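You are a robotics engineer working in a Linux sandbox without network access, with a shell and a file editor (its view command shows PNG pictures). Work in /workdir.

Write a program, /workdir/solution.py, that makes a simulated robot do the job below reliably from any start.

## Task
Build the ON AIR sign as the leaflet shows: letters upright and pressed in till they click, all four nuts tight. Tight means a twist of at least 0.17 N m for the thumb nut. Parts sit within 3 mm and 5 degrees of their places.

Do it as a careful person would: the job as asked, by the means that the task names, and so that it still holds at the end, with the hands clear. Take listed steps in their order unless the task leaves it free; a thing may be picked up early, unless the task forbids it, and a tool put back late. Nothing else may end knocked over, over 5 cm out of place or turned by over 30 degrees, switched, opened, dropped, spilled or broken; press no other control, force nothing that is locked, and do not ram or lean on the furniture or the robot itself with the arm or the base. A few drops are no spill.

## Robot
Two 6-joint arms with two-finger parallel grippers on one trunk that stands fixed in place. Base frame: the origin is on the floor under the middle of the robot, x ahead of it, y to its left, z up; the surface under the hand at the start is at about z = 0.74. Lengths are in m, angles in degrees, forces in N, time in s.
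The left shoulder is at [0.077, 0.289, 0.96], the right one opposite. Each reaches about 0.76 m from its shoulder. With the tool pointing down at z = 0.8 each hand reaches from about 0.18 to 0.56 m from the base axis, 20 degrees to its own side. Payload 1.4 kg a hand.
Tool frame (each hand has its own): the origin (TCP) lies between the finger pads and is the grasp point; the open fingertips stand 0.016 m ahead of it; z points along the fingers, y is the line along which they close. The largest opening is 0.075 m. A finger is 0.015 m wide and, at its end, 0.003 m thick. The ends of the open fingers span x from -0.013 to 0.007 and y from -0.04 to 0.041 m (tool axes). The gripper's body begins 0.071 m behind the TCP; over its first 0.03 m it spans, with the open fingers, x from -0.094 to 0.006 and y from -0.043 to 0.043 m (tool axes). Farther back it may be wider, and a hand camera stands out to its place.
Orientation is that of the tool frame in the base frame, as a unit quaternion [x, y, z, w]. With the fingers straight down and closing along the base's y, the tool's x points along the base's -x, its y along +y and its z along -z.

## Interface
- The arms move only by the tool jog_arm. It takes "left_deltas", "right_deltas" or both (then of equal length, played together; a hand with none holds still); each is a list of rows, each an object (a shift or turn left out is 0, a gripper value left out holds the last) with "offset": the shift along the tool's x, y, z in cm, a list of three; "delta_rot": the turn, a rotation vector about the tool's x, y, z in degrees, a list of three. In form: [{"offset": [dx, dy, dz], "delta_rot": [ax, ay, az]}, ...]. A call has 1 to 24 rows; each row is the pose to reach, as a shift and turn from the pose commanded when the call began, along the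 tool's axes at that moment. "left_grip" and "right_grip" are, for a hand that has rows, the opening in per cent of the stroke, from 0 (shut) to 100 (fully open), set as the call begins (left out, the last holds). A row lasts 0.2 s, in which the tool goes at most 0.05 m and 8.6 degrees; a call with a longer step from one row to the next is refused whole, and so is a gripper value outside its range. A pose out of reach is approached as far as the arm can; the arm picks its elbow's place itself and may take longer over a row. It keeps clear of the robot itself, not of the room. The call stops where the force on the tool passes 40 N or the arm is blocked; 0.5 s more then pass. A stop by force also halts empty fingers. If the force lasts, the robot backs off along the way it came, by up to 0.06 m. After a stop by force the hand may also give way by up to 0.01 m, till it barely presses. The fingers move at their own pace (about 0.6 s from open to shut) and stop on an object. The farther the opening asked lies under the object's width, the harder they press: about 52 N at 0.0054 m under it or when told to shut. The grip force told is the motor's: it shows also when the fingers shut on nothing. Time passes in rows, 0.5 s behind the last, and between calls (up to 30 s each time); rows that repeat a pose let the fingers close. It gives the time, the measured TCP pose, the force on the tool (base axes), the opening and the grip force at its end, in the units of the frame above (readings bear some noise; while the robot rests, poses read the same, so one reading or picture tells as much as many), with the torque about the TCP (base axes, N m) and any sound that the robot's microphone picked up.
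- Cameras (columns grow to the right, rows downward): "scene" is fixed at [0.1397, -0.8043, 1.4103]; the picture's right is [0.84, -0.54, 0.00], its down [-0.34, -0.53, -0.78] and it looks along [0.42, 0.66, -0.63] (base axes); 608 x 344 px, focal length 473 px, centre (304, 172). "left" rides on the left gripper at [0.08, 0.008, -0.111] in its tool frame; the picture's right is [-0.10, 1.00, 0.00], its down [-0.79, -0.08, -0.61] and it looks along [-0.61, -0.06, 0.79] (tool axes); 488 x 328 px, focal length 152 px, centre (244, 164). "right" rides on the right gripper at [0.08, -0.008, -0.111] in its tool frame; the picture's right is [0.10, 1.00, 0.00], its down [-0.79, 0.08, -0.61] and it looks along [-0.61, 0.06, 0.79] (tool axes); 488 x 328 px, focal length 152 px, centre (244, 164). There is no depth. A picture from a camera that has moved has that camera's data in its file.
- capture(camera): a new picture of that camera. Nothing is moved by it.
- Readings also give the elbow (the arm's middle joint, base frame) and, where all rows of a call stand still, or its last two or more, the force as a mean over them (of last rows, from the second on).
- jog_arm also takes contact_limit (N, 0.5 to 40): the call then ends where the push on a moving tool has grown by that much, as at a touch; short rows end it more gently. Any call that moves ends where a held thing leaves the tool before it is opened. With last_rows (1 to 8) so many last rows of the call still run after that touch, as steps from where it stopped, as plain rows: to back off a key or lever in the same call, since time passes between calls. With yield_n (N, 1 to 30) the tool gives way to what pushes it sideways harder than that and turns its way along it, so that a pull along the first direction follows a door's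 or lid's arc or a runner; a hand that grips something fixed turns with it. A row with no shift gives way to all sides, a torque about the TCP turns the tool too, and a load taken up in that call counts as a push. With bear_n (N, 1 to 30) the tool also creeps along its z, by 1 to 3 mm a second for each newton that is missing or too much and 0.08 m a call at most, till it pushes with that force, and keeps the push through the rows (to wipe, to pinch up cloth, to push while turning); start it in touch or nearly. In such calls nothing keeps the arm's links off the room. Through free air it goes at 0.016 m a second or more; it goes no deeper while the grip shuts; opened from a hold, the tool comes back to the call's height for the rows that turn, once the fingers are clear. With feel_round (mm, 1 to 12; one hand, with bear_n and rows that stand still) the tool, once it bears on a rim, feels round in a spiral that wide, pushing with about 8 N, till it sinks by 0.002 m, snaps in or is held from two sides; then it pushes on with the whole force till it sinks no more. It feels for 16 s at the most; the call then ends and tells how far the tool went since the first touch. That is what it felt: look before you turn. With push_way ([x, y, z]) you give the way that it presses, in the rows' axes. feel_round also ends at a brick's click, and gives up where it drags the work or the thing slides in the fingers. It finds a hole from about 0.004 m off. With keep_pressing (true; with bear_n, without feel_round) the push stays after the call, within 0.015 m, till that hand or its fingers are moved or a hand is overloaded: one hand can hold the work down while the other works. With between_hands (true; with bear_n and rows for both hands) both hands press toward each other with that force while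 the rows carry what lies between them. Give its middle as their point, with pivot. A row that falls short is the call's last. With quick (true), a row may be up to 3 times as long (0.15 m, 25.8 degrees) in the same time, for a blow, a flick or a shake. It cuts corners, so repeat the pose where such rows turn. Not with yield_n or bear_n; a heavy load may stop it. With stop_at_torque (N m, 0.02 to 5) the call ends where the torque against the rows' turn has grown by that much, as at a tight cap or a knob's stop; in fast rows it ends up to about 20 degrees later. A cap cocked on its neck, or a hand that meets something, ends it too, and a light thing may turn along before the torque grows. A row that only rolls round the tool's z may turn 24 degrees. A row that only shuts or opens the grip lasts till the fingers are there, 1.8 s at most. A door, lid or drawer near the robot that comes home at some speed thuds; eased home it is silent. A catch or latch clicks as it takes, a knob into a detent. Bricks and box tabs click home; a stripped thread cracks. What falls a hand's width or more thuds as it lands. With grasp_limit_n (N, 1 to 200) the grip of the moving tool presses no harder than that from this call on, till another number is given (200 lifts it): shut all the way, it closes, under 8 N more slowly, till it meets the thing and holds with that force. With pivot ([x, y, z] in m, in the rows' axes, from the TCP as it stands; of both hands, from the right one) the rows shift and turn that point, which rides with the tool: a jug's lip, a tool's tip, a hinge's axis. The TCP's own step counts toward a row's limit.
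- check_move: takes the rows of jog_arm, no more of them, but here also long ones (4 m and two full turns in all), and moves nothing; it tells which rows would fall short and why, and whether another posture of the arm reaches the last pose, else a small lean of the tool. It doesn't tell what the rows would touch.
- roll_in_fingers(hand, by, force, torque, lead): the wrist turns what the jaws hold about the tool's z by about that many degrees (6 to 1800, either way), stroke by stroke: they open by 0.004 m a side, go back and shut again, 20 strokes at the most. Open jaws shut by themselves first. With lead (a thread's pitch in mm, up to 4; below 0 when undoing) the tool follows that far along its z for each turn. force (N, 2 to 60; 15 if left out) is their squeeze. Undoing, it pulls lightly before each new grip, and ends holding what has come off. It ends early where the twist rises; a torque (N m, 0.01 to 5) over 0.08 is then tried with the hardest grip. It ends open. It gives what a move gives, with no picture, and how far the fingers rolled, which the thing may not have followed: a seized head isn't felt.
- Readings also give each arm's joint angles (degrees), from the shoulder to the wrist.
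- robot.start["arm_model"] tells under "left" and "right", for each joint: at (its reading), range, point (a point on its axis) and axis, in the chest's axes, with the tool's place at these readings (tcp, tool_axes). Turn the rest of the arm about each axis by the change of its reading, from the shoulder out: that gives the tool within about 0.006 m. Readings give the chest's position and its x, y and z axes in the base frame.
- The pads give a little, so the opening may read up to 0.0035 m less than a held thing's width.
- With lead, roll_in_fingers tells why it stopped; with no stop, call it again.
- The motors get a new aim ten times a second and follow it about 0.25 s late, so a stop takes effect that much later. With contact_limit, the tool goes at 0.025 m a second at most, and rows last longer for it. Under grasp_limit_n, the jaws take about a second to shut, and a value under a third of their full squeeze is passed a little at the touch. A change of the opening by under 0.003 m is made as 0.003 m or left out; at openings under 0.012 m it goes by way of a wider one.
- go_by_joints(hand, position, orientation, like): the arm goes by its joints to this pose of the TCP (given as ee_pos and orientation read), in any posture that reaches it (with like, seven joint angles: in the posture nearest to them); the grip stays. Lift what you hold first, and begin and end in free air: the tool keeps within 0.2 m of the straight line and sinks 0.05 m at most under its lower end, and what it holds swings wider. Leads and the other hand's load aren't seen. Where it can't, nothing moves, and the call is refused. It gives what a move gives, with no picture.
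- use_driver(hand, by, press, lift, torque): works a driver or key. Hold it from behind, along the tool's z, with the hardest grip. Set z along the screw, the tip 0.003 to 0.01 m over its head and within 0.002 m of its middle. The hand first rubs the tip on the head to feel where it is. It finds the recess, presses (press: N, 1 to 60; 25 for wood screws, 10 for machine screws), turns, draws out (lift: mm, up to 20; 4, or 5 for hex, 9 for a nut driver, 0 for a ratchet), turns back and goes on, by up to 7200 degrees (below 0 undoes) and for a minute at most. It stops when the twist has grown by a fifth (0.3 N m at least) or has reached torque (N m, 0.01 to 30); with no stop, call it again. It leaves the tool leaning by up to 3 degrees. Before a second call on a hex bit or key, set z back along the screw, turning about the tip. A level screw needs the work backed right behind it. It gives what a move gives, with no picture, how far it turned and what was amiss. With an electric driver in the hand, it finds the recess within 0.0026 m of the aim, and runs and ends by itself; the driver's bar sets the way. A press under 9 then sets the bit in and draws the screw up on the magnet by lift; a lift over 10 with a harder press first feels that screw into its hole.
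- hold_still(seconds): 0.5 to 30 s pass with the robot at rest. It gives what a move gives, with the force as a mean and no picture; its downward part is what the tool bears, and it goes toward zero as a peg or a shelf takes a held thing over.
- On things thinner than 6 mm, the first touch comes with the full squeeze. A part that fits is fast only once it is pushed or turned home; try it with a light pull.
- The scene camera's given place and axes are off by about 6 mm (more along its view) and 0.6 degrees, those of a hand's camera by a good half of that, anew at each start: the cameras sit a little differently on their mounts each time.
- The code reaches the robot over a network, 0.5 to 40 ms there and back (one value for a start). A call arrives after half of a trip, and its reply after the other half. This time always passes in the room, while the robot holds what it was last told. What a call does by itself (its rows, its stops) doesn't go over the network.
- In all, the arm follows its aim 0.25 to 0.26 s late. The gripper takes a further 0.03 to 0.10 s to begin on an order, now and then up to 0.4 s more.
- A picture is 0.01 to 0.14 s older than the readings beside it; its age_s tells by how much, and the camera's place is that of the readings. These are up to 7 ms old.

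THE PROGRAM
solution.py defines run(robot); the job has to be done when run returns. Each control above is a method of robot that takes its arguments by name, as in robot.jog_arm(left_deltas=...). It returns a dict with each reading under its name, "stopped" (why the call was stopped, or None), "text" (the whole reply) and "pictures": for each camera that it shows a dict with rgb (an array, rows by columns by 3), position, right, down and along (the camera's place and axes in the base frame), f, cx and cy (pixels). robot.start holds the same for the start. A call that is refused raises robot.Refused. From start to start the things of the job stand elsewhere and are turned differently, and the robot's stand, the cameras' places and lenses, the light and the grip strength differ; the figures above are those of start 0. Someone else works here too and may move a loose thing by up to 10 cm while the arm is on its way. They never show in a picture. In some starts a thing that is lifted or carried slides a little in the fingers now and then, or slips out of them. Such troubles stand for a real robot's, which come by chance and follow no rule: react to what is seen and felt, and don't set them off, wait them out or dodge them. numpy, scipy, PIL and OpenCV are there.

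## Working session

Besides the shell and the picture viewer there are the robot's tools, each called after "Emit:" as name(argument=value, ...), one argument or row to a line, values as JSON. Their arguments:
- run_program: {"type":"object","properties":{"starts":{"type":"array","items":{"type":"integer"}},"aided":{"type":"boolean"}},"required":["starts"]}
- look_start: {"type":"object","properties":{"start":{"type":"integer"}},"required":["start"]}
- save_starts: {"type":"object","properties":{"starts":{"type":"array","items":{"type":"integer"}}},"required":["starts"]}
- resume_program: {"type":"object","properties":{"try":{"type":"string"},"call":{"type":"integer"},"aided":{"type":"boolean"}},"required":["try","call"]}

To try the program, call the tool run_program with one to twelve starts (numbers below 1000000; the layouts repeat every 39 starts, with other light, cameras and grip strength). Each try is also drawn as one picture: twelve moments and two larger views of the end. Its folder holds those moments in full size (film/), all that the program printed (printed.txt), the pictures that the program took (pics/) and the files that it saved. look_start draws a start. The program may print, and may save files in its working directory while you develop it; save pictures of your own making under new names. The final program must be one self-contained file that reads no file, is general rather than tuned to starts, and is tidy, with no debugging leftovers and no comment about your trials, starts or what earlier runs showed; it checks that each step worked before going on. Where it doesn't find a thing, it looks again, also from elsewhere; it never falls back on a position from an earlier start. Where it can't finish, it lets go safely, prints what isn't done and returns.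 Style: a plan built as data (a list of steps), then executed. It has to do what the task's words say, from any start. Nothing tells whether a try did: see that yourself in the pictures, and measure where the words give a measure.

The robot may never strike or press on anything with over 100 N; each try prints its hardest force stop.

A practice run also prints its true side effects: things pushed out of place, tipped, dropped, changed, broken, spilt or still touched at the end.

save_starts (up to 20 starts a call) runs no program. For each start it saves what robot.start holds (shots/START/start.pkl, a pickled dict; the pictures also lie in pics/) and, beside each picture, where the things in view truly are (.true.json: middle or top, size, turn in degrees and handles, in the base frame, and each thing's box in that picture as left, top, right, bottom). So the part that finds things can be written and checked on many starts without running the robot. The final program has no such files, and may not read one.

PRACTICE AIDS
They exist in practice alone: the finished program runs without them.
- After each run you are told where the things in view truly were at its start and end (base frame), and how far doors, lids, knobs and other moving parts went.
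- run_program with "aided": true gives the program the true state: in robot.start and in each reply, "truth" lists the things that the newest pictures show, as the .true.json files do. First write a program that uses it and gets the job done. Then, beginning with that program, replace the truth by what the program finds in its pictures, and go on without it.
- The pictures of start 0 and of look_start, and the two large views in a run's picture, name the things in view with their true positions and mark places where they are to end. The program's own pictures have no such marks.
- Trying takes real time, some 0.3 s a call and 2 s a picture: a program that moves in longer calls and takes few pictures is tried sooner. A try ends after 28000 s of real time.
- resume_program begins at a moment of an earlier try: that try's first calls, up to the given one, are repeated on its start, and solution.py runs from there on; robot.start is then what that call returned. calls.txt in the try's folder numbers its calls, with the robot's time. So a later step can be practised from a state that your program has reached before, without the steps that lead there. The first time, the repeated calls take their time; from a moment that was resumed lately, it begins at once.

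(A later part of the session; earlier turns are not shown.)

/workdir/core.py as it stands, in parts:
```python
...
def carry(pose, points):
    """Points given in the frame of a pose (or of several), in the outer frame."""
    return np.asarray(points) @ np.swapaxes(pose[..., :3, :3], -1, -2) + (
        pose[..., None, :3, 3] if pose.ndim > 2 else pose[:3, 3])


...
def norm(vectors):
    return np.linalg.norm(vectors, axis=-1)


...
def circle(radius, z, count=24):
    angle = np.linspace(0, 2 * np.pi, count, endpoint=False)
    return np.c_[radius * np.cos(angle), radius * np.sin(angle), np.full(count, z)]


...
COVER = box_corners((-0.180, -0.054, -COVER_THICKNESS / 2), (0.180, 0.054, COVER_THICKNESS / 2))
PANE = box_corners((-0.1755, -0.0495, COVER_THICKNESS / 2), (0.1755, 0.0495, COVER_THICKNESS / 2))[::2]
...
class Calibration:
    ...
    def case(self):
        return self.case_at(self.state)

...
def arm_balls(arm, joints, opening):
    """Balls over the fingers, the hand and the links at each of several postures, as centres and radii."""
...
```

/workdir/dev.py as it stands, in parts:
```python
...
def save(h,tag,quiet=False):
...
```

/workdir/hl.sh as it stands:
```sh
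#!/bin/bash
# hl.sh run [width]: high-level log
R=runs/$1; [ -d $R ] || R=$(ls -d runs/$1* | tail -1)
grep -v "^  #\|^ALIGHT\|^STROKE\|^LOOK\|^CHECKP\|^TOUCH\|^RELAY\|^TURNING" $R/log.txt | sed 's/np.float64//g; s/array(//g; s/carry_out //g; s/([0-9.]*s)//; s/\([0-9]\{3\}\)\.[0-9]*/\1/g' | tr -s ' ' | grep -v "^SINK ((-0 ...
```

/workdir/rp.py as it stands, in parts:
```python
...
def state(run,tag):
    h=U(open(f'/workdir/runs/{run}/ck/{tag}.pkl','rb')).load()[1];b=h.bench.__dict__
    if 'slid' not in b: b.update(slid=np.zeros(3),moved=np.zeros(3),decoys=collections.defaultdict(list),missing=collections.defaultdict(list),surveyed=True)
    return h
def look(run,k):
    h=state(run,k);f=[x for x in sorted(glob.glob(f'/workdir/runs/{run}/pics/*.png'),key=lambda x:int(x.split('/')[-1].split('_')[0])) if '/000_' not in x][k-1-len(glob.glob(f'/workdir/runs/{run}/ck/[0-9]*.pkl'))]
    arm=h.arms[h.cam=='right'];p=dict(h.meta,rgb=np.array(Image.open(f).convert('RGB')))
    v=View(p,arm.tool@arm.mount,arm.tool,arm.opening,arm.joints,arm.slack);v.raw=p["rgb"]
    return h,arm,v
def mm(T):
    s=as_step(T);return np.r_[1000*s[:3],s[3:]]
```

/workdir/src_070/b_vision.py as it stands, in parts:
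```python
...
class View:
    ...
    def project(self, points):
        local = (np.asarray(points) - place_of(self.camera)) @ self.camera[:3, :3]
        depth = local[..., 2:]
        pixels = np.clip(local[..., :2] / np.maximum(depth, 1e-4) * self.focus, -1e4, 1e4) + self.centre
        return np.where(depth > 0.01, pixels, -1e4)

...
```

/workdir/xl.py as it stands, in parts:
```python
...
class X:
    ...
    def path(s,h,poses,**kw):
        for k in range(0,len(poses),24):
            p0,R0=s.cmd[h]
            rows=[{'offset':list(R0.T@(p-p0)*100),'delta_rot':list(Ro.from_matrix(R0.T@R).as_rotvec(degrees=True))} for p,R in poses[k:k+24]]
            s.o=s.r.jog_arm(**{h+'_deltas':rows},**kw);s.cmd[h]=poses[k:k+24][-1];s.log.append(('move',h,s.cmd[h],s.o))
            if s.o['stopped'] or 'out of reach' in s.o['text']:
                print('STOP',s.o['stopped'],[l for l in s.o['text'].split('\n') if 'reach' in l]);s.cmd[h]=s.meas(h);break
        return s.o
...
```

View /workdir/runs/070_start79/film.png

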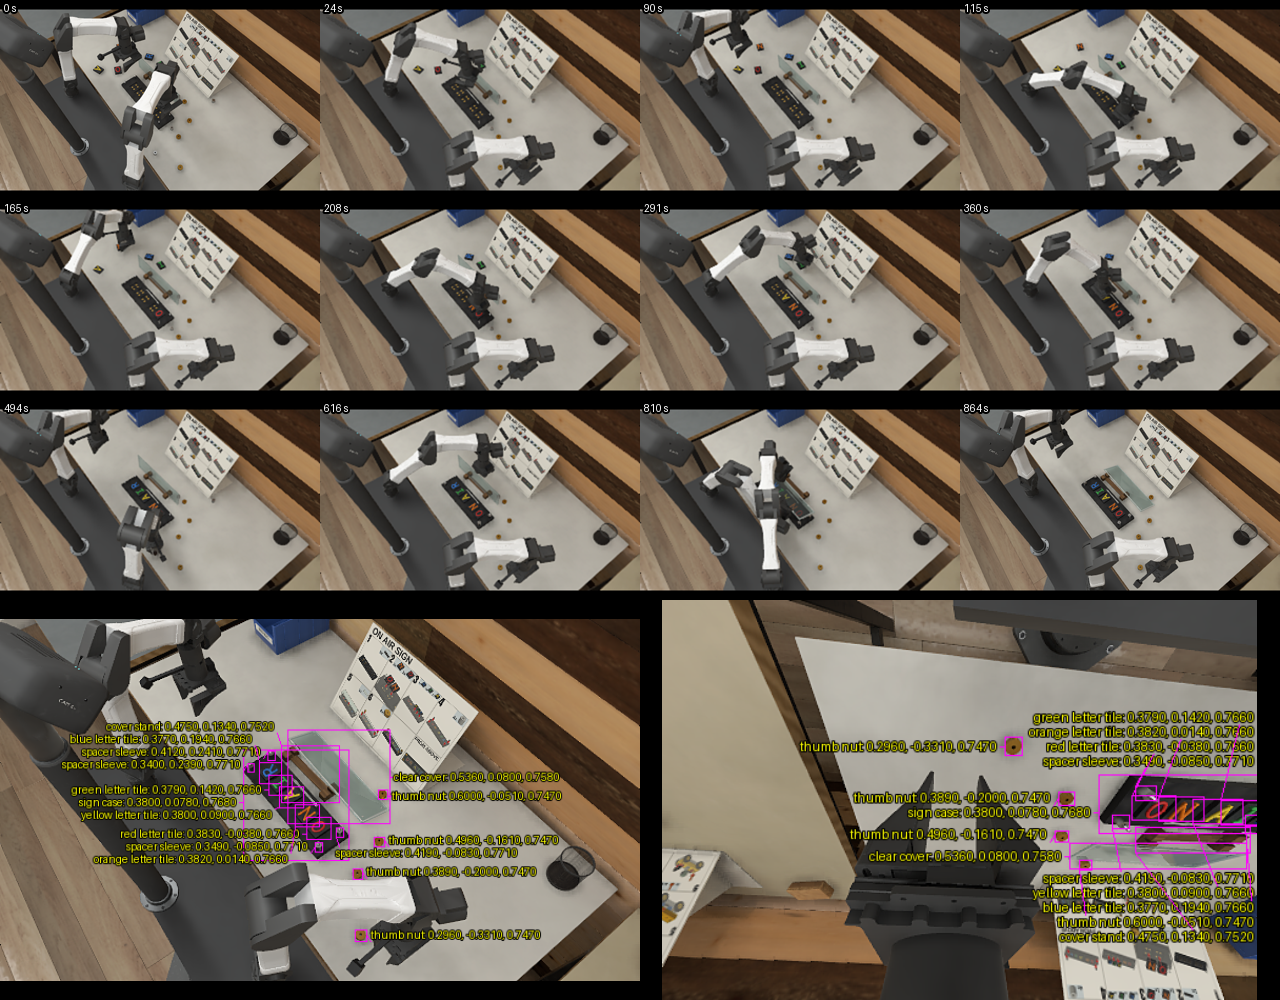

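```bash
cd /workdir && cat src/e_route.py | sed -n 1,125p; grep -c "would meet" runs/0[5-7]*/log.txt | grep -v ":0"; grep -ho "the arm would meet [a-z ]*" runs/0[5-7]*/log.txt | sort | uniq -c
```

```text
# ---------------------------------------------------------------------------------------------
# Keeping the arms clear of things, and choosing how to hold a part
# ---------------------------------------------------------------------------------------------

def finger_balls():
    """Balls (x, y, z, radius) over a finger, with y counted outward from its gripping face."""
    balls = []
    for z, back, thickness in ((17, -4, 3), (9, -11, 3.6), (1, -18, 5), (-8, -26, 7.5), (-18, -35, 10),
                               (-30, -47, 15), (-42, -64, 20), (-55, -87, 22)):
        for x in np.linspace(back, 6, min(int((6 - back) / 9) + 2, 8)):
            balls += [(x, y, z, 1.5 + 0.05 * (17 - z)) for y in (0, thickness)]
    return np.array(balls) / 1000


FINGER_BALLS = finger_balls()
HAND_BALLS = np.array([(x, y, z, 12) for x in (-88, -66, -44, -22, 0) for y in (-36, -12, 12, 36) for z in (-76, -94)] +
                      [(-44, 0, z, 36) for z in (-115, -140, -166)] +
                      [(10, 0, -125, 16), (35, 0, -122, 16), (58, 0, -120, 16), (85, 0, -117, 27)]) / 1000
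FINGER_FACE = FINGER_BALLS[FINGER_BALLS[:, 1] == 0, :3]
FINGER_SKIM, LEAST_LIFT = 0.003, 0.0035
SLAB = box_corners((-0.2, -0.45, 0.80), (0.17, 0.45, 0.865))


def arm_balls(arm, joints, opening):
    """Balls over the fingers, the hand and the links at each of several postures, as centres and radii."""
    tool = arm.true_pose(joints)
    ideal, links = forward(arm.side, joints)
    shoulder, elbow, pitch, yaw = np.moveaxis(carry(tool @ inverse(ideal), links), 1, 0)
    motor = np.cross(pitch - yaw, turn(Z, -arm.side * joints[:, 0])[:, :3, 1])
    hand = np.vstack([np.c_[on_finger(FINGER_BALLS[:, :3], sign, opening), FINGER_BALLS[:, 3]] for sign in (-1, 1)] + [HAND_BALLS])
    limbs = [yaw - 0.55 * motor] + [pitch + share * (elbow - pitch) for share in (0, 0.2, 0.4, 0.6, 0.8, 1)]
    centres = np.concatenate([carry(tool, hand[:, :3]), np.stack(limbs, axis=1)], axis=1)
    return centres, np.r_[hand[:, 3], np.full(len(limbs), 0.04)], np.linspace(shoulder, elbow, 6, axis=1)


def clearance(arm, joints, opening, obstacles, other, other_joints, load=None):
    """The least gap at each posture between the arm (with the points of its load, in the tool frame) and
    the table, the obstacles and the rest of the robot. Gaps over 0.02 m are not told apart."""
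    centres, radii, upper_arm = arm_balls(arm, joints, opening)
    hand, bulky = radii < 0.04, radii > 0.015
    neighbour, sizes, _ = arm_balls(other, other_joints[None], other.opening)
    neighbour, sizes = neighbour[0, sizes > 0.01], sizes[sizes > 0.01]
    gaps = np.minimum((norm(centres[:, bulky, None] - neighbour) - radii[bulky, None] - sizes).min(axis=(1, 2)) - 0.01,
                      (norm(centres[:, bulky & hand, None] - upper_arm[:, None]).min(axis=2) - radii[bulky & hand]).min(axis=1) - 0.05)
    centres[:, radii < 0.01, 2] += FINGER_SKIM
    if load is not None:
        centres, radii = np.concatenate([centres, carry(arm.true_pose(joints), load)], axis=1), np.r_[radii, np.zeros(len(load))]
    lowest = centres[..., 2] - radii
    gaps = np.minimum(gaps, lowest.min(axis=1) - TABLE).clip(max=0.02)

    def keep_off(corners, rows, columns, local):
        outside = np.maximum(corners[0] - local, local - corners[-1])
        np.minimum.at(gaps, rows, norm(outside.clip(0)) + outside.max(axis=1).clip(max=0) - radii[columns])

    for pose, corners in obstacles:
        low, high = carry(pose, corners).min(axis=0) - 0.02, carry(pose, corners).max(axis=0) + 0.02
        rows, columns = np.nonzero((lowest < high[2]) & (centres[..., 0] + radii > low[0]) & (centres[..., 0] - radii < high[0]))
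        keep_off(corners, rows, columns, carry(inverse(pose), centres[rows, columns]))
    as_read = carry(forward(arm.side, joints)[0] @ inverse(arm.true_pose(joints)), centres)
    rows, columns = np.nonzero(as_read[..., 0] - radii < SLAB[-1, 0] + 0.02)
    keep_off(SLAB, rows, columns, as_read[rows, columns])
    return gaps


def surface_points(corners, spacing=0.012):
    """Points over a box."""
    axes = [np.linspace(a, b, int((b - a) / spacing) + 2) for a, b in zip(corners[0], corners[-1])]
    return np.array(list(itertools.product(*axes)))


def route(arm, goal, gaps_at):
    """The lowest clear way to a posture: up, across and down. None if there is none."""
    best, best_margin = None, -0.008
    clear = arm.tool[2, 3] + 0.02 * (gaps_at(arm.joints[None])[0] < 0.006)
    for level in TABLE + np.array([0.045, 0.065, 0.085, 0.11, 0.135, 0.16, 0.19, 0.22]):
        up, down = arm.way_up(arm.joints, max(level, clear)), arm.way_up(goal, level)[::-1]
        across = np.linspace(up[-1], down[0], 2 + int(np.abs(down[0] - up[-1]).max() / 1.5))
        path = np.vstack([up, across, down])
        places = place_of(forward(arm.side, path)[0])
        gaps, gone = gaps_at(path), np.r_[0, np.cumsum(norm(np.diff(places, axis=0)))]
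        wanted = np.minimum(gaps[0] + 0.2 * (gone - 0.04).clip(0), gaps[-1] + 0.2 * (gone[-1] - gone - 0.04).clip(0))
        margin = (gaps - (wanted - 0.002).clip(max=0.016)).min()
        if margin > best_margin + 0.001:
            best, best_margin = np.vstack([up[2::2], up[-1], down[0], down[::-2][::-1]]), margin
        if margin >= 0:
            break
    return best


@dataclass(frozen=True, eq=False)
class Hold:
    """A way to hold a part: the tool's pose in the part's frame, the part's width between the fingers,
    the tool's pitch, and the height of the fingertips above the part's foot."""
    pose: np.ndarray
    width: float
    pitch: float
    lift: float


PITCHES = (0, -5, 5, -10, 10, -17, 17, -25, 25, -33, 33, -40, 40, 47)


def holds_of(kind):
    lift = {"sleeve": 0.006, "nut": LEAST_LIFT}.get(kind, 0.0075)
    sides = [(0, 2 * RINGS[kind].radius)] if kind in RINGS else [(0, 0.052), (180, 0.052), (90, 0.042), (270, 0.042)]
    holds = []
    for (yaw, width), pitch in itertools.product(sides, PITCHES):
        pose = turn(Z, yaw) @ turn(Y, -pitch) @ DOWN @ shift(z=-0.011)
        holds.append(Hold(shift(z=lift - carry(pose, FINGER_FACE)[:, 2].min()) @ pose, width, pitch, lift))
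    return holds


def holds_on_stray(kind, pose):
    """The holds on a part that has fallen into a pose. A ring is taken from above with the fingers closing level."""
    if kind not in RINGS:
        return holds_of(kind)
    ring, axis = RINGS[kind], pose[:3, Z]
    sides = [(yaw, 2 * ring.radius, ring.waist) for yaw in range(0, 360, 15 if abs(axis[Z]) > 0.95 else 180)]
    sides += [(yaw, ring.height, 0) for yaw in (90, 270) if abs(axis[Z]) < 0.3]
    holds = []
    for (yaw, width, low), hold in itertools.product(sides, holds_of(kind)):
        x, y, _ = carry(pose, (0, 0, (low + ring.height) / 2))
        foot = shift(x, y, ring.lowest(pose) + LEAST_LIFT - hold.lift) @ turn(Z, yaw + np.degrees(np.arctan2(axis[Y], axis[X])))
runs/054_start5/log.txt:30
runs/069_start71/log.txt:1
runs/070_start79/log.txt:12
runs/070_start80/log.txt:1
     13 the arm would meet the other arm
     31 the arm would meet the robot
```

```bash
cd /workdir && cat dev.py | cut -c1-220; cat rp.py; ls runs/070_start79; head -c 600 runs/070_start79/calls.txt
```

```text
import pickle,time,os,sys,traceback
np.set_printoptions(precision=2,suppress=True,linewidth=220)
LOG=open('log.txt','w');os.makedirs('ck',exist_ok=True)
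def say(*a):
    print(*a,file=LOG,flush=True)
class Spy:
    """counts calls, logs replies"""
    def __init__(s,robot): s.r=robot;s.n=0;s.shots=0;s.hands=None;s.start=robot.start;s.Refused=robot.Refused;s.truth=robot.start.get('truth')
    def __getattr__(s,k):
        if k.startswith('__') or k=='r': raise AttributeError(k)
        f=getattr(s.r,k)
        def g(**kw):
            r=f(**kw);s.n+=1
            if r.get('truth'): s.truth=r['truth']
            t=r['text']
            if k!='capture':
                h=kw.get('hand') or ('left' if 'left_deltas' in kw else 'right')
                o={a:b for a,b in kw.items() if 'deltas' not in a and a not in('hand','push_way')}
                head=' | '.join(l for l in t.split('\n') if not l.startswith(('time_s','left_','right_','chest ','stops so far','left joints allow','right joints allow')))
                say(f'  #{s.n} {r["time_s"]:.1f} {k[:4]} {h[0]} n={len(kw.get(h+"_deltas",[]))}',o or '',1000*np.array(r[h+'_ee_pos']),'F',r.get(h+'_mean force',r[h+'_wrist_force']),'w',r[h+'_gripper_width'],'T',r[h+'_ft
            else:
                s.shots+=1;say(f'  #{s.n} capture {s.shots}')
                if s.hands: s.hands.truth=s.truth;s.hands.cam=kw['camera'];s.hands.meta={k:v for k,v in r['pictures'][kw['camera']].items() if k!='rgb'};save(s.hands,s.shots,True)
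            return r
        return g
def save(h,tag,quiet=False):
    r=h.robot;h.robot=None
    for a in h.arms: a.robot=None
    class P(pickle.Pickler):
        def persistent_id(s,o): return o.__name__ if isinstance(o,type) and globals().get(o.__name__) is o and o.__module__==Hands.__module__ else None
    with open(f'ck/{tag}.pkl','wb') as f: P(f).dump((r.n,h))
    if not quiet: say('CHECKPOINT',tag,r.n)
    h.robot=r
    for a in h.arms: a.robot=r
def restore(robot,path):
    import pickle as pk
    class U(pk.Unpickler):
        def persistent_load(s,n): return globals()[n]
    n,h=U(open(path,'rb')).load();robot.n=n;h.robot=robot
    for a in h.arms: a.robot=robot
    robot.hands=h
    return h
def mm(T): 
    s=as_step(T);return np.r_[1000*s[:3],s[3:]]
NAMES=dict(zip('ONAIR',['red','orange','yellow','green','blue']))|{'sleeve':'spacer','nut':'thumb','case':'sign case','cover':'clear cover'}
def true(robot,kind): return [(t['centre'],t['yaw'],t['tilt'],t['foot_top_z']) for t in robot.truth or [] if t['name'].startswith(NAMES[kind])]
def traced(cls,name,show):
    f=getattr(cls,name)
    def g(*a,**k):
        t=time.time();r=f(*a,**k)
        try: say(name.upper(),show(r,*a),'(%.1fs)'%(time.time()-t))
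        except Exception as e: say(name,'show failed',repr(e))
        return r
    setattr(cls,name,g)
def _way(r,h,part,*a): return (part.kind,place_of(part.pose)[:2],round(float(r[0]),1))+((r[1].name,r[2].pitch,r[2].width,place_of(r[3])[:2]) if r[1] else ())
traced(Hands,'relay_way',_way)
def _look(r,h,arm):
    o=[] if r[1] is h.bench.case else ['case',mm(inverse(h.bench.case)@r[1])[[0,1,2,5]]]
    if arm.load:
        T=arm.tool@arm.load.pose;o+=['held',arm.load.kind,1000*place_of(arm.load.pose),'in case',mm(inverse(r[1])@T)[:3],'lean %.1f'%lean_of(T)]
        tr=true(h.robot,arm.load.kind);tc=true(h.robot,'case')
        if tr and tc:
            C=shift(*tc[0][0][:2],TABLE)@turn(Z,yaw_of(r[1]));t=min(tr,key=lambda t:norm(np.array(t[0])-place_of(T)))
            o+=['true',1000*carry(inverse(C),[*t[0][:2],t[3][0]]),t[2]]
    return ' '.join(map(str,o))
traced(Hands,'look',_look)
traced(Hands,'pick',lambda r,h,arm,part,hold:(arm.name,part.kind,hold.pitch,hold.width,mm(hold.pose@arm.load.pose)))
def _touch(r,d,*a):
    arm=d.arm;m=inverse(d.goal)@arm.tool;e=1000*(carry(arm.tool,d.points)-carry(d.goal,d.points)).mean(0)
    return '%s %s h %.1f toolxy %s yaw %.1f rock %.1f elbow %.0f'%(arm.name,arm.load and arm.load.kind,1000*r,e[:2]@arm.tool[:2,:2],as_step(m)[5],d.rock,arm.joints[2])
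traced(Descent,'touch',_touch)
traced(Descent,'alight',lambda r,d,tol,height=0.0:(r,1000*d.arm.miss(d.pose(height,d.rock),d.points)))
traced(Hands,'lower',lambda r,h,arm,seat,lip:mm(inverse(h.bench.case@seat)@arm.tool@arm.load.pose))
traced(Hands,'drag_way',lambda r,h,part:(part.kind,place_of(part.pose)[:2])+((round(r[0],1),r[1].name,'tilt %.0f'%(180-lean_of(r[2])),1000*r[3][:2]) if len(r)>1 else ()))
traced(Hands,'take',lambda r,h,d,part,pose,hold:(d.arm.name,part.kind,hold.pitch,1000*place_of(pose),'lean %.0f'%lean_of(pose)))
traced(Bench,'see_stray_ring',lambda r,b,*a:[(p.kind,1000*p.middle,'lean %.0f'%lean_of(p.pose),p.sightings) for p in b.loose if p.astray])
traced(Hands,'inspect',lambda r,h,p,v:(p.kind,1000*p.middle,'lean %.0f'%lean_of(p.pose),[(t[0],t[2]) for t in true(h.robot,p.kind) if norm(t[0]-p.middle)<.04]))
traced(Hands,'salvage_way',lambda r,h,p,a:(r[0].name,r[1].pitch,r[1].width))
traced(Hands,'put_down',lambda r,h,a,t:(1000*h.bench.loose[-1].middle,'lean %.0f'%lean_of(h.bench.loose[-1].pose),'tool lean %.0f'%(180-lean_of(t))))
traced(Descent,'sink',lambda r,d,hs,e:(hs,round(1000*r,1),d.arm.force[2]))
"""replay: h,arm,view=look(run,k)"""
import pickle,glob,core,dbg,numpy as np,cv2
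from core import *
from PIL import Image
class U(pickle.Unpickler):
    def persistent_load(s,n): return getattr(core,n)
def state(run,tag):
    h=U(open(f'/workdir/runs/{run}/ck/{tag}.pkl','rb')).load()[1];b=h.bench.__dict__
    if 'slid' not in b: b.update(slid=np.zeros(3),moved=np.zeros(3),decoys=collections.defaultdict(list),missing=collections.defaultdict(list),surveyed=True)
    return h
def look(run,k):
    h=state(run,k);f=[x for x in sorted(glob.glob(f'/workdir/runs/{run}/pics/*.png'),key=lambda x:int(x.split('/')[-1].split('_')[0])) if '/000_' not in x][k-1-len(glob.glob(f'/workdir/runs/{run}/ck/[0-9]*.pkl'))]
    arm=h.arms[h.cam=='right'];p=dict(h.meta,rgb=np.array(Image.open(f).convert('RGB')))
    v=View(p,arm.tool@arm.mount,arm.tool,arm.opening,arm.joints,arm.slack);v.raw=p["rgb"]
    return h,arm,v
def mm(T):
    s=as_step(T);return np.r_[1000*s[:3],s[3:]]
calls.txt
ck
film
film.png
log.txt
pics
printed.txt
solution.py
1 2.1 s jog_arm
2 4.8 s jog_arm
3 6.0 s jog_arm
4 6.0 s capture
5 8.0 s jog_arm
6 8.0 s capture
7 10.4 s jog_arm
8 10.4 s capture
9 12.6 s jog_arm
10 12.6 s capture
11 15.6 s jog_arm
12 15.6 s capture
13 18.9 s jog_arm
14 18.9 s capture
15 23.9 s jog_arm
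16 23.9 s capture
17 28.0 s jog_arm
18 28.0 s capture
19 30.5 s jog_arm
20 30.5 s capture
21 33.1 s jog_arm
22 34.3 s jog_arm
23 34.3 s capture
24 36.2 s jog_arm
25 36.3 s capture
26 38.4 s jog_arm
27 38.5 s capture
28 40.6 s jog_arm
29 40.6 s capture
30 43.6 s jog_arm
31 43.6 s capture
32 47.1 s jog_arm
33 47.2 s capture
34 51.8 s jog_arm
35 
```

```bash
cd /workdir && grep -h "meet the other" runs/070_start80/log.txt runs/069_start71/log.txt | cut -c1-300; cat > t1.py <<'EOF'
from rp import *
np.set_printoptions(precision=1,suppress=True,linewidth=200)
def pair(h):
    a,b=h.arms
    A,ra,ua=arm_balls(a,a.joints[None],a.opening);B,rb,ub=arm_balls(b,b.joints[None],b.opening)
    A=np.vstack([A[0],ua[0]]);ra=np.r_[ra,np.full(6,.04)];B=np.vstack([B[0],ub[0]]);rb=np.r_[rb,np.full(6,.04)]
    d=norm(A[:,None]-B)-ra[:,None]-rb
    out=[]
    for k in np.argsort(d.ravel())[:3]:
        i,j=np.unravel_index(k,d.shape);out.append((round(1000*d[i,j]),i-len(A),j-len(B)))
    return out,a.joints,b.joints
for run,tags in (('070_start79',['r434','r441','r445','r449','r463']),):
    for t in tags: print(run,t,*pair(state(run,t)))
for run in ('070_start80','069_start71'):
    L=open(f'runs/{run}/log.txt').read().split('\n')
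    for i,l in enumerate(L):
        if 'meet the other' in l:
            t=[x for x in L[i:i+5] if x.startswith('CHECKPOINT')]
            if t: print(run,t[0],*pair(state(run,t[0].split()[1])))
# all pictures: least distance without a stop
import os
res=[]
for run in sorted(os.listdir('runs')):
    if run.startswith('070'):
        for f in glob.glob(f'runs/{run}/ck/[0-9]*.pkl'):
            h=state(run,os.path.basename(f)[:-4]);p=pair(h)[0][0]
            if p[0]<70: res.append((p,run,os.path.basename(f)))
for r in sorted(res)[:25]: print(r)
EOF
python3 t1.py 2>&1 | tail -40
```

```text
  #409 641.2 jog_ l n=15  [519.8 108.7 944.9] F [-2.9, 1.8, -1.6] w 0.0232 T -0.02 left hand out of reach, approached as far as the arm can: row 13 (row 13: the arm would meet the other arm; short by 0.03 m and 2.0 degrees)
070_start79 r434 [(35, np.int64(-14), np.int64(-14)), (42, np.int64(-10), np.int64(-9)), (48, np.int64(-10), np.int64(-8))] [ 66.2  41.6 109.1  27.3 156.7  -9.5] [ 56.7  54.6  42.1  65.9 115.2  55.5]
070_start79 r441 [(39, np.int64(-14), np.int64(-14)), (46, np.int64(-10), np.int64(-9)), (51, np.int64(-9), np.int64(-9))] [ 65.9  41.7 110.3  20.8 159.2 -12.7] [ 56.5  54.6  42.3  65.2 114.8  55.2]
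070_start79 r445 [(32, np.int64(-14), np.int64(-14)), (43, np.int64(-10), np.int64(-9)), (49, np.int64(-10), np.int64(-8))] [ 65.6  42.3 108.4  25.5 159.2 -11. ] [ 56.2  54.2  44.   64.  114.9  55.1]
070_start79 r449 [(37, np.int64(-14), np.int64(-14)), (45, np.int64(-10), np.int64(-9)), (50, np.int64(-10), np.int64(-8))] [ 65.5  42.2 109.4  25.  159.2 -12.4] [ 55.9  55.6  39.7  67.  114.8  54.5]
070_start79 r463 [(36, np.int64(-14), np.int64(-14)), (43, np.int64(-10), np.int64(-9)), (49, np.int64(-10), np.int64(-8))] [ 65.6  42.  108.8  23.5 159.4 -12.6] [ 56.3  54.5  42.1  65.3 114.8  54.8]
070_start80 CHECKPOINT r409 409 [(21, np.int64(-36), np.int64(-13)), (22, np.int64(-28), np.int64(-13)), (27, np.int64(-153), np.int64(-13))] [22.5 49.7 41.1 71.6 88.6 -4.1] [ 38.6  56.7  52.3  81.9 117.6 -48.7]
((-4, np.int64(-59), np.int64(-22)), '070_start86', '117.pkl')
((-2, np.int64(-60), np.int64(-22)), '070_start82', '95.pkl')
((12, np.int64(-58), np.int64(-22)), '070_start81', '73.pkl')
((21, np.int64(-28), np.int64(-59)), '070_start80', '85.pkl')
((22, np.int64(-59), np.int64(-22)), '070_start86', '130.pkl')
((27, np.int64(-149), np.int64(-60)), '070_start83', '93.pkl')
((31, np.int64(-13), np.int64(-14)), '070_start82', '96.pkl')
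((32, np.int64(-14), np.int64(-14)), '070_start79', '79.pkl')
((33, np.int64(-54), np.int64(-14)), '070_start89', '89.pkl')
((33, np.int64(-13), np.int64(-14)), '070_start82', '97.pkl')
((34, np.int64(-14), np.int64(-83)), '070_start78', '115.pkl')
((36, np.int64(-54), np.int64(-14)), '070_start89', '90.pkl')
((36, np.int64(-28), np.int64(-56)), '070_start85', '73.pkl')
((36, np.int64(-14), np.int64(-14)), '070_start79', '80.pkl')
((37, np.int64(-14), np.int64(-14)), '070_start79', '82.pkl')
((38, np.int64(-14), np.int64(-14)), '070_start79', '81.pkl')
((43, np.int64(-14), np.int64(-127)), '070_start78', '111.pkl')
((43, np.int64(-14), np.int64(-125)), '070_start78', '112.pkl')
((43, np.int64(-14), np.int64(-113)), '070_start78', '113.pkl')
((43, np.int64(-14), np.int64(-113)), '070_start78', '114.pkl')
((44, np.int64(-14), np.int64(-127)), '070_start78', '110.pkl')
((45, np.int64(-75), np.int64(-38)), '070_start89', '88.pkl')
((46, np.int64(-13), np.int64(-53)), '070_start79', '71.pkl')
((49, np.int64(-153), np.int64(-53)), '070_start87', '89.pkl')
((49, np.int64(-13), np.int64(-14)), '070_start86', '131.pkl')
```

```bash
cd /workdir && ./hl.sh 070_start78 210 > /tmp/l.txt; n=$(grep -n "=====STEP 10" /tmp/l.txt | cut -d: -f1); head -3 /tmp/l.txt; grep RECOVERED /tmp/l.txt | head -2;  tail -n +$n /tmp/l.txt | sed 's/TRUE cover case \[\]//' | awk 'NR<50' 
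```

```text
=====STEP 0 find the case and the parts cpu 0 real 0 sim 0.0
=====STEP 1 press in the letter O cpu 31 real 178 sim 61.0
TAKE ('left', 'O', 17, [378, 8.61, 741 ]), 'lean 0') 
RECOVERED [('R', [401, 145], 17), ('sleeve', [411, -350], 8), ('nut', [387, -156], 14), ('sleeve', [350, -251], 6), ('sleeve', [362, -355], 5), ('nut', [749, -183], 7), ('sleeve', [521, -342], 8), ('nut', [498,
RECOVERED [('nut', [387, -155], 2), ('nut', [750, -184], 10), ('nut', [501, -426], 15), ('nut', [573, -500], 10)]
=====STEP 10 lay the cover over the studs cpu 75 real 974 sim 850
COVERWAY right [ 0. -45.72 0. 29.58 -110 -110 ] 16
COVER left [ 3.35 10.32 85.42 -25.93 -0.97 -2.14] holes z [21.46 52.91 29.43 60.89] 
COVER left [ -1.96 4.44 83.04 -23.89 -0.05 -0.1 ] holes z [23.99 53.16 24.36 53.52] 
COVER right [ 0.58 6.52 60.42 -1.05 -0.06 -0.64] holes z [15.06 16.39 15.46 16.79] 
COVER right [-0.83 6.28 60.36 -1.87 -0.72 -0.81] holes z [12.62 14.96 16.75 19.1 ] 
COVER right [-0.57 6.08 60.35 -1.71 -0.67 -0.71] holes z [12.84 14.99 16.71 18.86] 
COVER right [ 0.14 4.69 60.24 -1.37 -0.43 -0.12] holes z [13.67 15.4 16.09 17.81] 
COVER right [ 0.08 3.93 60.28 -1.37 -0.41 0.16] holes z [13.78 15.5 16.07 17.79] 
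COVER right [-0.75 2.42 52.53 -1.78 -3.38 0.5 ] holes z [-2.63 -0.38 16.45 18.7 ] 
COVER right [-0.6 2.57 52.45 -1.68 -3.34 0.5 ] holes z [-2.54 -0.41 16.32 18.45] 
COVER left [ 7.61 8.27 47.14 1.24 -2.41 0.96] holes z [-3.43 -4.96 10.26 8.73] 
COVER left [ 7.64 8.32 47.12 1.28 -2.45 0.95] holes z [-3.53 -5.12 10.37 8.78] 
COVER left [ 7.43 7.94 46.81 1.38 -2.57 0.67] holes z [-4.11 -5.83 10.45 8.74] 
COVER left [ 7.24 5.31 37.51 1.47 0.21 -0.07] holes z [-5.48 -7.33 -6.66 -8.51] 
COVER left [ 7.26 5.22 37.58 1.46 0.24 -0.03] holes z [-5.31 -7.14 -6.69 -8.52] 
COVER left [ 6.12 2.49 41.02 1.75 0.24 -0.1 ] holes z [-1.68 -3.89 -3.07 -5.28] 
COVER left [ 6.5 1.89 41.76 1.4 0.28 -0.07] holes z [-1.07 -2.83 -2.65 -4.4 ] 
COVER left [ 6.07 2.06 41.58 1.51 0.32 -0.05] holes z [-1.08 -2.98 -2.87 -4.76] 
COVER left [ 6.27 1.77 41.91 1.31 0.33 -0.06] holes z [-0.82 -2.47 -2.72 -4.36] 
COVER left [ 6.31 2.22 41.37 1.55 0.31 -0.03] holes z [-1.29 -3.23 -3.03 -4.98] 
COVER left [ 6.54 1.93 41.73 1.34 0.33 -0.03] holes z [-0.98 -2.66 -2.88 -4.56] 
COVER left [ 6.24 2.26 41.37 1.55 0.27 -0.06] holes z [-1.39 -3.34 -2.92 -4.86] 
COVER left [ 6.56 1.84 41.89 1.27 0.31 -0.01] holes z [-0.92 -2.52 -2.7 -4.3 ] 
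COVER left [ 5.84 2.12 41.47 1.64 0.32 -0.06] holes z [-1.09 -3.15 -2.92 -4.97] 
COVER left [ 6.09 1.76 41.9 1.41 0.34 -0.05] holes z [-0.76 -2.54 -2.67 -4.44] 
COVER left [ 6.46 2.2 41.39 1.61 0.33 -0.01] holes z [-1.17 -3.19 -3.02 -5.05] 
COVER left [ 6.59 1.91 41.78 1.42 0.34 -0.04] holes z [-0.88 -2.66 -2.78 -4.56] 
COVER left [ 6.04 1.92 41.65 1.49 0.29 -0.07] holes z [-1.08 -2.95 -2.75 -4.61] 
COVER left [ 6.12 1.74 41.88 1.34 0.32 -0.05] holes z [-0.87 -2.56 -2.69 -4.37] 
COVER left [ 6.09 2.13 41.42 1.59 0.32 -0.05] holes z [-1.19 -3.18 -2.97 -4.97] 
COVER left [ 6.26 1.74 41.9 1.33 0.3 -0.06] holes z [-0.91 -2.58 -2.63 -4.3 ] 
COVER left [ 5.85 2.01 41.65 1.41 0.29 -0.06] holes z [-1.13 -2.91 -2.78 -4.56] 
COVER left [ 6.15 1.69 42.07 1.22 0.31 -0.04] holes z [-0.78 -2.32 -2.54 -4.08] 
COVER left [ 6.05 2.2 41.45 1.59 0.28 -0.06] holes z [-1.25 -3.25 -2.85 -4.86] 
COVER left [ 6.25 1.79 41.96 1.3 0.32 -0.04] holes z [-0.81 -2.44 -2.65 -4.28] 
COVER left [ 6.1 2.32 41.19 1.8 0.24 -0.11] holes z [-1.49 -3.75 -2.86 -5.12] 
COVER left [ 6.38 1.82 41.84 1.43 0.29 -0.07] holes z [-0.94 -2.74 -2.58 -4.38] 
COVER left [ 6.25 2.33 41.28 1.68 0.29 -0.06] holes z [-1.35 -3.46 -2.98 -5.09] 
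COVER left [ 6.63 1.89 41.8 1.39 0.31 -0.03] holes z [-0.94 -2.69 -2.71 -4.46] 
SETBACK the cover does not drop over the studs < run fit_cover_on_studs seat_cover
RECOVERED [('nut', [387, -155], 2), ('nut', [750, -184], 10), ('nut', [501, -426], 15), ('nut', [573, -500], 10)]
COVER right [-7.71 1.65 37.94 2.79 -0.16 -0.23] holes z [-5.26 -8.76 -4.36 -7.86] 
COVER right [ 8.51 3.14 33.88 5.31 -0.21 -0.24] holes z [ -7.83 -14.5 -6.72 -13.38] 
COVER right [-8.09 1.93 37.19 2.48 -0.18 -0.25] holes z [-6.25 -9.37 -5.26 -8.38] 
COVER right [-8.67 1.83 37.5 2.47 -0.25 -0.26] holes z [-6.14 -9.24 -4.76 -7.86] 
COVER right [-8.47 1.94 37.36 2.53 -0.27 -0.27] holes z [-6.28 -9.46 -4.82 -7.99] 
COVER right [-8.74 1.9 37.65 2.73 -0.32 -0.3 ] holes z [-6.02 -9.44 -4.26 -7.69] 
COVER right [-9.11 1.92 37.47 2.55 -0.41 -0.31] holes z [-6.56 -9.76 -4.3 -7.5 ] 
```

View /workdir/runs/070_start78/film.png

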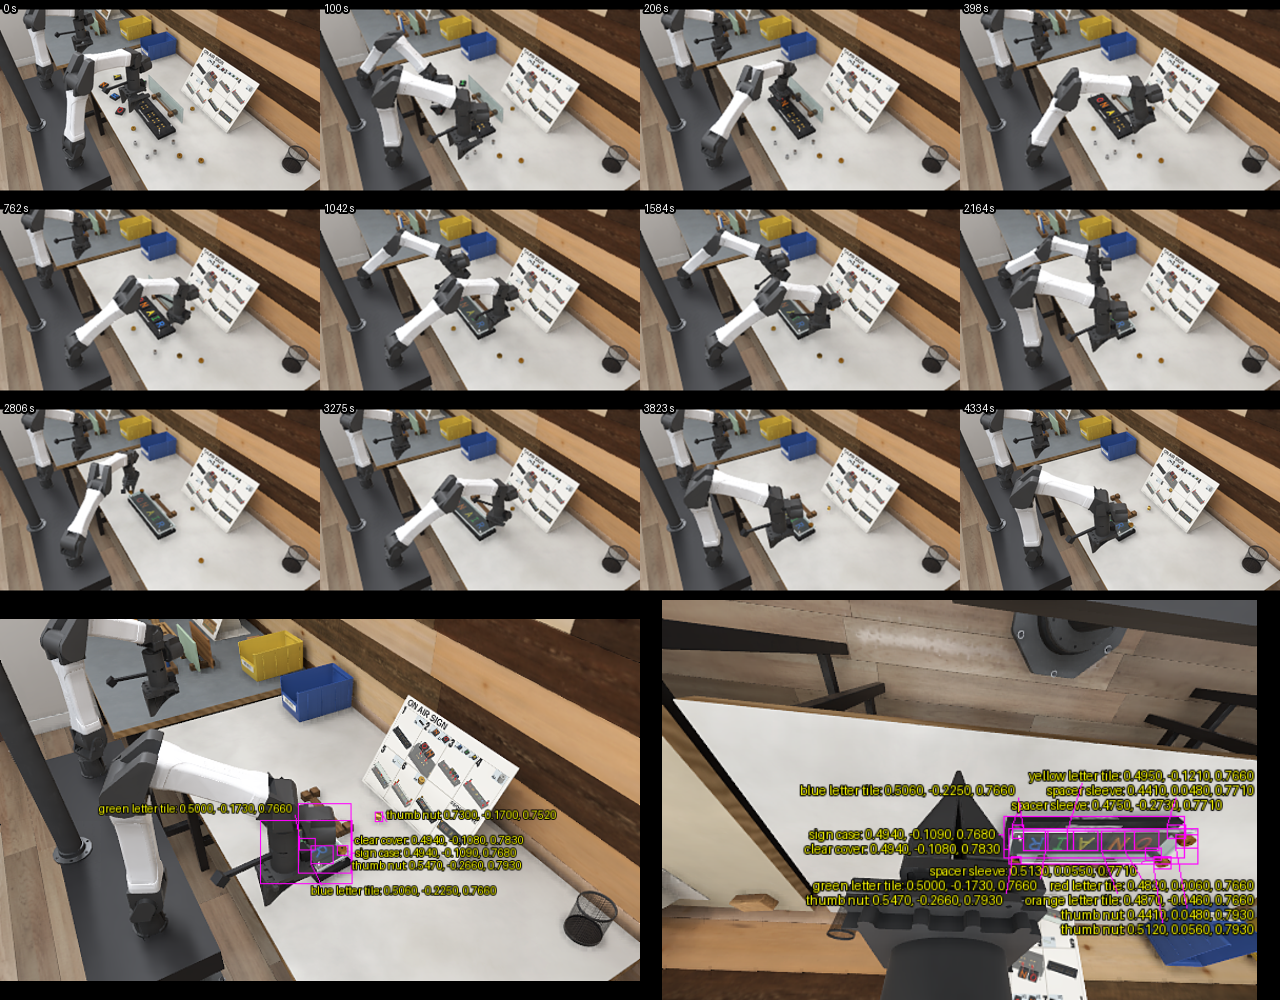

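```bash
cd /workdir && grep -n "capture\|^COVER" runs/070_start78/log.txt | sed 's/TRUE.*//' | awk '/capture/{c=$NF} /COVER /{print c, $0}' | sed -n '8,16p;38,42p' | cut -c1-120; grep -n "def fit_cover" -B32 -A22 src/b_vision.py; cat pic.py | head -30
```

```text
114 944:COVER right [-0.75  2.42 52.53 -1.78 -3.38  0.5 ] holes z [-2.63 -0.38 16.45 18.7 ] 
115 948:COVER right [-0.6   2.57 52.45 -1.68 -3.34  0.5 ] holes z [-2.54 -0.41 16.32 18.45] 
116 957:COVER left [ 7.61  8.27 47.14  1.24 -2.41  0.96] holes z [-3.43 -4.96 10.26  8.73] 
117 960:COVER left [ 7.64  8.32 47.12  1.28 -2.45  0.95] holes z [-3.53 -5.12 10.37  8.78] 
118 963:COVER left [ 7.43  7.94 46.81  1.38 -2.57  0.67] holes z [-4.11 -5.83 10.45  8.74] 
119 966:COVER left [ 7.24  5.31 37.51  1.47  0.21 -0.07] holes z [-5.48 -7.33 -6.66 -8.51] 
120 970:COVER left [ 7.26  5.22 37.58  1.46  0.24 -0.03] holes z [-5.31 -7.14 -6.69 -8.52] 
121 977:COVER left [ 6.12  2.49 41.02  1.75  0.24 -0.1 ] holes z [-1.68 -3.89 -3.07 -5.28] 
122 981:COVER left [ 6.5   1.89 41.76  1.4   0.28 -0.07] holes z [-1.07 -2.83 -2.65 -4.4 ] 
144 1102:COVER left [ 6.63  1.89 41.8   1.39  0.31 -0.03] holes z [-0.94 -2.69 -2.71 -4.46] 
157 1149:COVER right [-7.71  1.65 37.94  2.79 -0.16 -0.23] holes z [-5.26 -8.76 -4.36 -7.86] 
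158 1156:COVER right [ 8.51  3.14 33.88  5.31 -0.21 -0.24] holes z [ -7.83 -14.5   -6.72 -13.38] 
159 1160:COVER right [-8.09  1.93 37.19  2.48 -0.18 -0.25] holes z [-6.25 -9.37 -5.26 -8.38] 
160 1167:COVER right [-8.67  1.83 37.5   2.47 -0.25 -0.26] holes z [-6.14 -9.24 -4.76 -7.86] 
450-                found.append((letter, pose))
451-                break
452-    return found
453-
454-
455-def find_rings(view, kind, hidden, expected=()):
456-    """The rings of a kind that stand on the table clear of `hidden`, as (kind, pose) pairs. `expected` are
457-    the poses at which some were last seen."""
458-    ring, found = RINGS[kind], []
459-    plan = Plan(view, TABLE + ring.height, 0.0015, (TABLE_EDGE - 0.02, -0.68), (0.86, 0.68))
460-    radius = np.hypot(*stencil(0.024, plan.cell))
461-    bright = mean_under((plan.draw(view.rgb).min(axis=2) > 0.4) + np.float32(0.5) * ~plan.seen, radius > 0.016)
462-    clear, light, near = view.sees(plan.pixels, hidden), plan.draw(view.grey), np.hypot(*stencil(0.009, plan.cell))
463-    sectors = [(near > 0.005) & (near < 0.009) & (stencil(0.009, plan.cell, yaw)[0] > 0.005) for yaw in range(0, 360, 60)]
464-    bored = np.min([mean_under(light, sector) for sector in sectors], axis=0) - mean_under(light, near < 0.002)
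465-    if kind == "nut":
466-        brass = plan.draw(view.colour(BRASS)).clip(0, 0.5)
467-        brassy = mean_under(brass, (radius > ring.bore) & (radius < ring.radius)) - mean_under(brass, radius > 0.018)
468-        spots = np.vstack([peaks(bored * clear * (brassy > 0.05), 0.05, 8, 10), peaks(brassy * clear, 0.1, 8, 20)])
469-    else:
470-        spots = peaks(bored * clear, 0.03, 8, 30)
471-    guesses = [(plan.pose(index), False) for index in spots if bright[tuple(index)] > 0.25] + [(pose, True) for pose in expected]
472-    for pose, known in guesses:
473-        rim = view.project(carry(pose, circle(ring.radius + 0.003, ring.height, 8)))
474-        fresh = all(flat_gap(pose, other) > 1.5 * ring.radius for _, other in found)
475-        if fresh and view.sharpness(place_of(pose)) > (0.4 if known else 0.22) and view.sees(rim, 0 * hidden).all():
476-            painting = fit_ring(view, kind, pose, (0.003, 0.003, 1e-5), hidden)
477-            if is_ring(kind, painting, known) and all(flat_gap(painting.pose, other) > 1.5 * ring.radius for _, other in found):
478-                found.append((kind, painting.pose))
479-    return found
480-
481-
482:def fit_cover(view, corners, start, covariance, others, reaches):
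483-    """Fits the cover by its outline against the table, or by its pane against its white border."""
484-    shade, hidden = -view.rgb[..., 0], view.hiding(others)
485-    return fit_pose(view, lambda pose, reach: [outline(view, pose, corners, shade, hidden, 0.008, contrast=0.07)],
486-                    start, covariance, reaches)
487-
488-
489-def find_stand(views):
490-    """The pose of the stand, from where the views agree on an upright sheet of the cover's tint."""
491-    layers = []
492-    for height in (0.025, 0.05, 0.075, 0.1, 0.135):
493-        plans = [Plan(view, TABLE + height, 0.005) for view in views]
494-        votes = sum(np.clip(plan.draw(plan.view.tint()) / 0.4, 0, 1) * plan.seen for plan in plans)
495-        layers.append((votes / (sum(plan.seen for plan in plans) + 0.5)).astype(np.float32))
496-    sheet, guesses = np.mean(layers[:-1], axis=0) + np.min(layers[:-1], axis=0) - layers[-1], []
497-    for yaw in range(0, 180, 3):
498-        x, y = np.abs(stencil(0.22, plans[0].cell, yaw))
499-        score = mean_under(sheet, (y < 0.004) & (x < 0.18)) - 0.4 * mean_under(sheet, (y < 0.004) & (np.abs(x - 0.2) < 0.02))
500-        guesses.append((score.max(), plans[0].pose(np.unravel_index(score.argmax(), score.shape), yaw)))
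501-    score, pose = max(guesses, key=lambda guess: guess[0])
502-    return pose if score > 0.35 else None
503-
504-
"""pic.py run k1 k2 ... -> v/a.png"""
import sys,glob,mont
run=sys.argv[1];fs=[x for x in sorted(glob.glob(f'/workdir/runs/{run}/pics/*.png'),key=lambda x:int(x.split('/')[-1].split('_')[0])) if '/000_' not in x]
fs=fs[-len(glob.glob(f'/workdir/runs/{run}/ck/[0-9]*.pkl')):]
ks=[int(k) for k in sys.argv[2:] if ',' not in k];crop=[tuple(map(int,k.split(','))) for k in sys.argv[2:] if ',' in k]
mont.mont([fs[k-1 if k>0 else k] for k in ks],'/workdir/v/a.png',2 if len(ks)<=4 else 3,(1.3 if len(ks)<=4 else 1) if not crop else 440/(crop[0][2]-crop[0][0]),crop[0] if crop else None)
```

```bash
cd /workdir && cat > t2.py <<'EOF'
import sys
from rp import *
np.set_printoptions(precision=1,suppress=True,linewidth=200)
ims=[]
for k in map(int,sys.argv[2:]):
    h,arm,v=look(sys.argv[1],k);b=h.bench
    im=cv2.resize(v.raw,None,fx=3,fy=3,interpolation=cv2.INTER_CUBIC)
    def draw(pose,corners,col):
        p=v.project(carry(pose,corners[[1,3,7,5,1]]))*3+1
        for q in p: cv2.circle(im,tuple(np.int32(q)),3,col,1)
    draw(b.case@b.cover,PANE,(255,0,0));draw(b.case@b.cover,COVER,(0,255,0))
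    c=(v.project(carry(b.case@b.cover,COVER))*3);lo=np.maximum(c.min(0)-40,0).astype(int);hi=(c.max(0)+40).astype(int)
    ims.append(im[lo[1]:hi[1],lo[0]:hi[0]]);print(k,mm(b.cover),v.camera[:3,3])
W=max(i.shape[1] for i in ims)
Image.fromarray(np.vstack([np.pad(i,((0,4),(0,W-i.shape[1]),(0,0))) for i in ims])).save('v/a.png')
EOF
python3 t2.py 070_start78 115 122 160; grep -n "^PANE\|^BORDER\|^COVER\|^STUDS\|^COVER_SEAT\|^CASE\|^STUD" src/*.py; grep -n "def outline" -A28 src/b_vision.py; grep -n "^def fit_pose" -A42 src/b_vision.py
```

```text
src/a_geometry.py:124:CASE_TOP = 0.022
src/a_geometry.py:125:CASE = box_corners((-0.180, -0.054, 0.0043), (0.180, 0.054, CASE_TOP))
src/a_geometry.py:130:STUDS = [(x, y) for x in (-0.162, 0.162) for y in (0.036, -0.036)]
src/a_geometry.py:131:STUD_TOP = 0.057
src/a_geometry.py:132:STUD = box_corners((-0.003, -0.003, 0), (0.003, 0.003, STUD_TOP))
src/a_geometry.py:176:COVER_THICKNESS = 0.005
src/a_geometry.py:177:COVER_WEIGHT = 2.3
src/a_geometry.py:178:COVER = box_corners((-0.180, -0.054, -COVER_THICKNESS / 2), (0.180, 0.054, COVER_THICKNESS / 2))
src/a_geometry.py:179:PANE = box_corners((-0.1755, -0.0495, COVER_THICKNESS / 2), (0.1755, 0.0495, COVER_THICKNESS / 2))[::2]
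src/a_geometry.py:180:BORDER = [box_corners((*low, COVER[0, 2]), (*high, COVER[-1, 2])) * (sign, sign, 1) for sign in (-1, 1)
src/a_geometry.py:182:COVER_IN_STAND = shift(z=0.062) @ turn(X, -90)
src/a_geometry.py:183:COVER_SEAT = CASE_TOP + RINGS["sleeve"].height
src/g_cover.py:7:COVER_BITE = 0.025
src/g_cover.py:8:COVER_OPENING = 0.036
src/g_cover.py:9:COVER_EASED = 0.006
src/g_cover.py:11:COVER_ON_STUDS = STUD_TOP + COVER_THICKNESS / 2
src/g_cover.py:12:COVER_RIM = along(COVER[[1, 3, 7, 5, 1]], 0.02)[0]
105:def outline(view, pose, corners, image, hidden, spacing, **options):
106-    """Marks round the silhouette of a convex thing that is brighter than what lies behind it."""
107-    order = cv2.convexHull(view.project(carry(pose, corners)).astype(np.float32), returnPoints=False).ravel()
108-    return Marks(*along(corners[np.append(order, order[0])], spacing), image, hidden, **options)
109-
110-
111-def letter_marks(view, letter, hidden, offset=(0, 0, 0), contrast=0.15):
112-    """Marks along a letter's tubes, clear of where they meet."""
113-    lines = [along(line, 0.003) for line in STROKES[letter]]
114-    points, directions = (np.vstack(part) for part in zip(*lines))
115-    offsets = points[None] - points[:, None]
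116-    across = norm(np.cross(offsets, directions[:, None]))
117-    alone = ~((norm(offsets) < 1.4 * TUBE_WIDTH) & (across > 0.5 * TUBE_WIDTH)).any(axis=1)
118-    return Marks(points[alone] + offset, directions[alone], view.colour(LETTER_COLOURS[letter]), hidden,
119-                 TUBE_WIDTH, contrast, round=True)
120-
121-
122-def measure(view, pose, marks, reach):
123-    """Looks across each mark for its line. Returns the marks' points that are in view, their normals
124-    in the picture, where along the normal the line lies, and whether one was there."""
125-    points = carry(pose, marks.points)
126-    directions = marks.directions @ pose[:3, :3].T
127-    pixels = view.project(points)
128-    tangents = view.project(points + 1e-3 * directions) - pixels
129-    tangents /= norm(tangents)[:, None] + 1e-9
130-    normals = tangents[:, ::-1] * (-1, 1)
131-    sideways = np.cross(directions, place_of(view.camera) - points if marks.round else pose[:3, 2])
132-    sideways *= marks.width / 2 / (norm(sideways)[:, None] + 1e-9)
133-    half = np.abs(((view.project(points + sideways) - pixels) * normals).sum(axis=1))
178:def fit_pose(view, marks_at, start, covariance, reaches=(4, 2, 1.5)):
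179-    """Moves a thing from its expected pose until its marks lie on the lines in the picture."""
180-    pose, prior = start, inverse(covariance)
181-    probes = np.array([1e-5] * 3 + [1e-2] * 3)
182-    for reach in reaches:
183-        groups = marks_at(pose, reach)
184-        measured = [measure(view, pose, marks, reach) for marks in groups]
185-        points, normals, targets, found = (np.concatenate(part) for part in zip(*measured))
186-        group = np.repeat(np.arange(len(groups)), [len(part[0]) for part in measured])
187-        noise = np.array([marks.noise for marks in groups])[group]
188-
189-        def errors(at):
190-            return targets - (view.project(carry(at, points)) * normals).sum(axis=1)
191-
192-        for scale in (reach, reach / 2, reach / 4, reach / 4):
193-            error = errors(pose)
194-            slopes = np.array([error - errors(pose @ small_motion(step)) for step in np.diag(probes)]).T / probes
195-            weights = found / noise ** 2 / (1 + (error / max(scale, 0.4)) ** 2) ** 2
196-            information = slopes.T @ (slopes * weights[:, None])
197-            pull = slopes.T @ (weights * error) - prior @ as_step(inverse(start) @ pose)
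198-            pose = pose @ small_motion(np.linalg.solve(information + prior, pull))
199-    agreed = found & (np.abs(errors(pose)) < 0.8)
200-    return Fit(pose, information, np.bincount(group, minlength=len(groups)),
201-               np.bincount(group[agreed], minlength=len(groups)))
202-
203-
204-def fit_fingers(view, covariance):
205-    """Where the fingers truly are, as seen by their own camera."""
206-    nothing = np.zeros_like(view.gripper)
207-    marks = []
208-    for sign in (-1, 1):
209-        for line, way in ((FINGER_FRONT, -sign), (FINGER_BACK, sign)):
210-            marks.append(Marks(*along(on_finger(line, sign, view.opening)[::way], 0.003), view.grey, nothing))
211-    return fit_pose(view, lambda pose, reach: marks, view.tool, covariance, (8, 4, 2, 1.5))
212-
213-
214-def fit_tile(view, letter, start, covariance, hidden, blurs=(1.5, 0.7, 0, 0, 0)):
215-    """Moves a tile until its letter, drawn as round tubes, best explains the picture's colour. Returns
216-    its pose, or None where the picture does not show that letter."""
217-    pixels, rays = view.window(carry(start, TILE * (1.2, 1.2, 1.5)))
218-    beads = np.vstack([along(line, 0.0008)[0] for line in STROKES[letter]] + STROKES[letter])
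219-    seen, colour = view.sees(pixels, hidden), view.sample(view.colour(LETTER_COLOURS[letter]), pixels)
220-    pose, prior, probes = start, inverse(covariance), np.array([1e-4] * 3 + [0.2] * 3)Traceback (most recent call last):
  File "/workdir/t2.py", line 11, in <module>
    draw(b.case@b.cover,PANE,(255,0,0));draw(b.case@b.cover,COVER,(0,255,0))
    ~~~~^^^^^^^^^^^^^^^^^^^^^^^^^^^^^^^
  File "/workdir/t2.py", line 9, in draw
    p=v.project(carry(pose,corners[[1,3,7,5,1]]))*3+1
                           ~~~~~~~^^^^^^^^^^^^^
IndexError: index 7 is out of bounds for axis 0 with size 4
```

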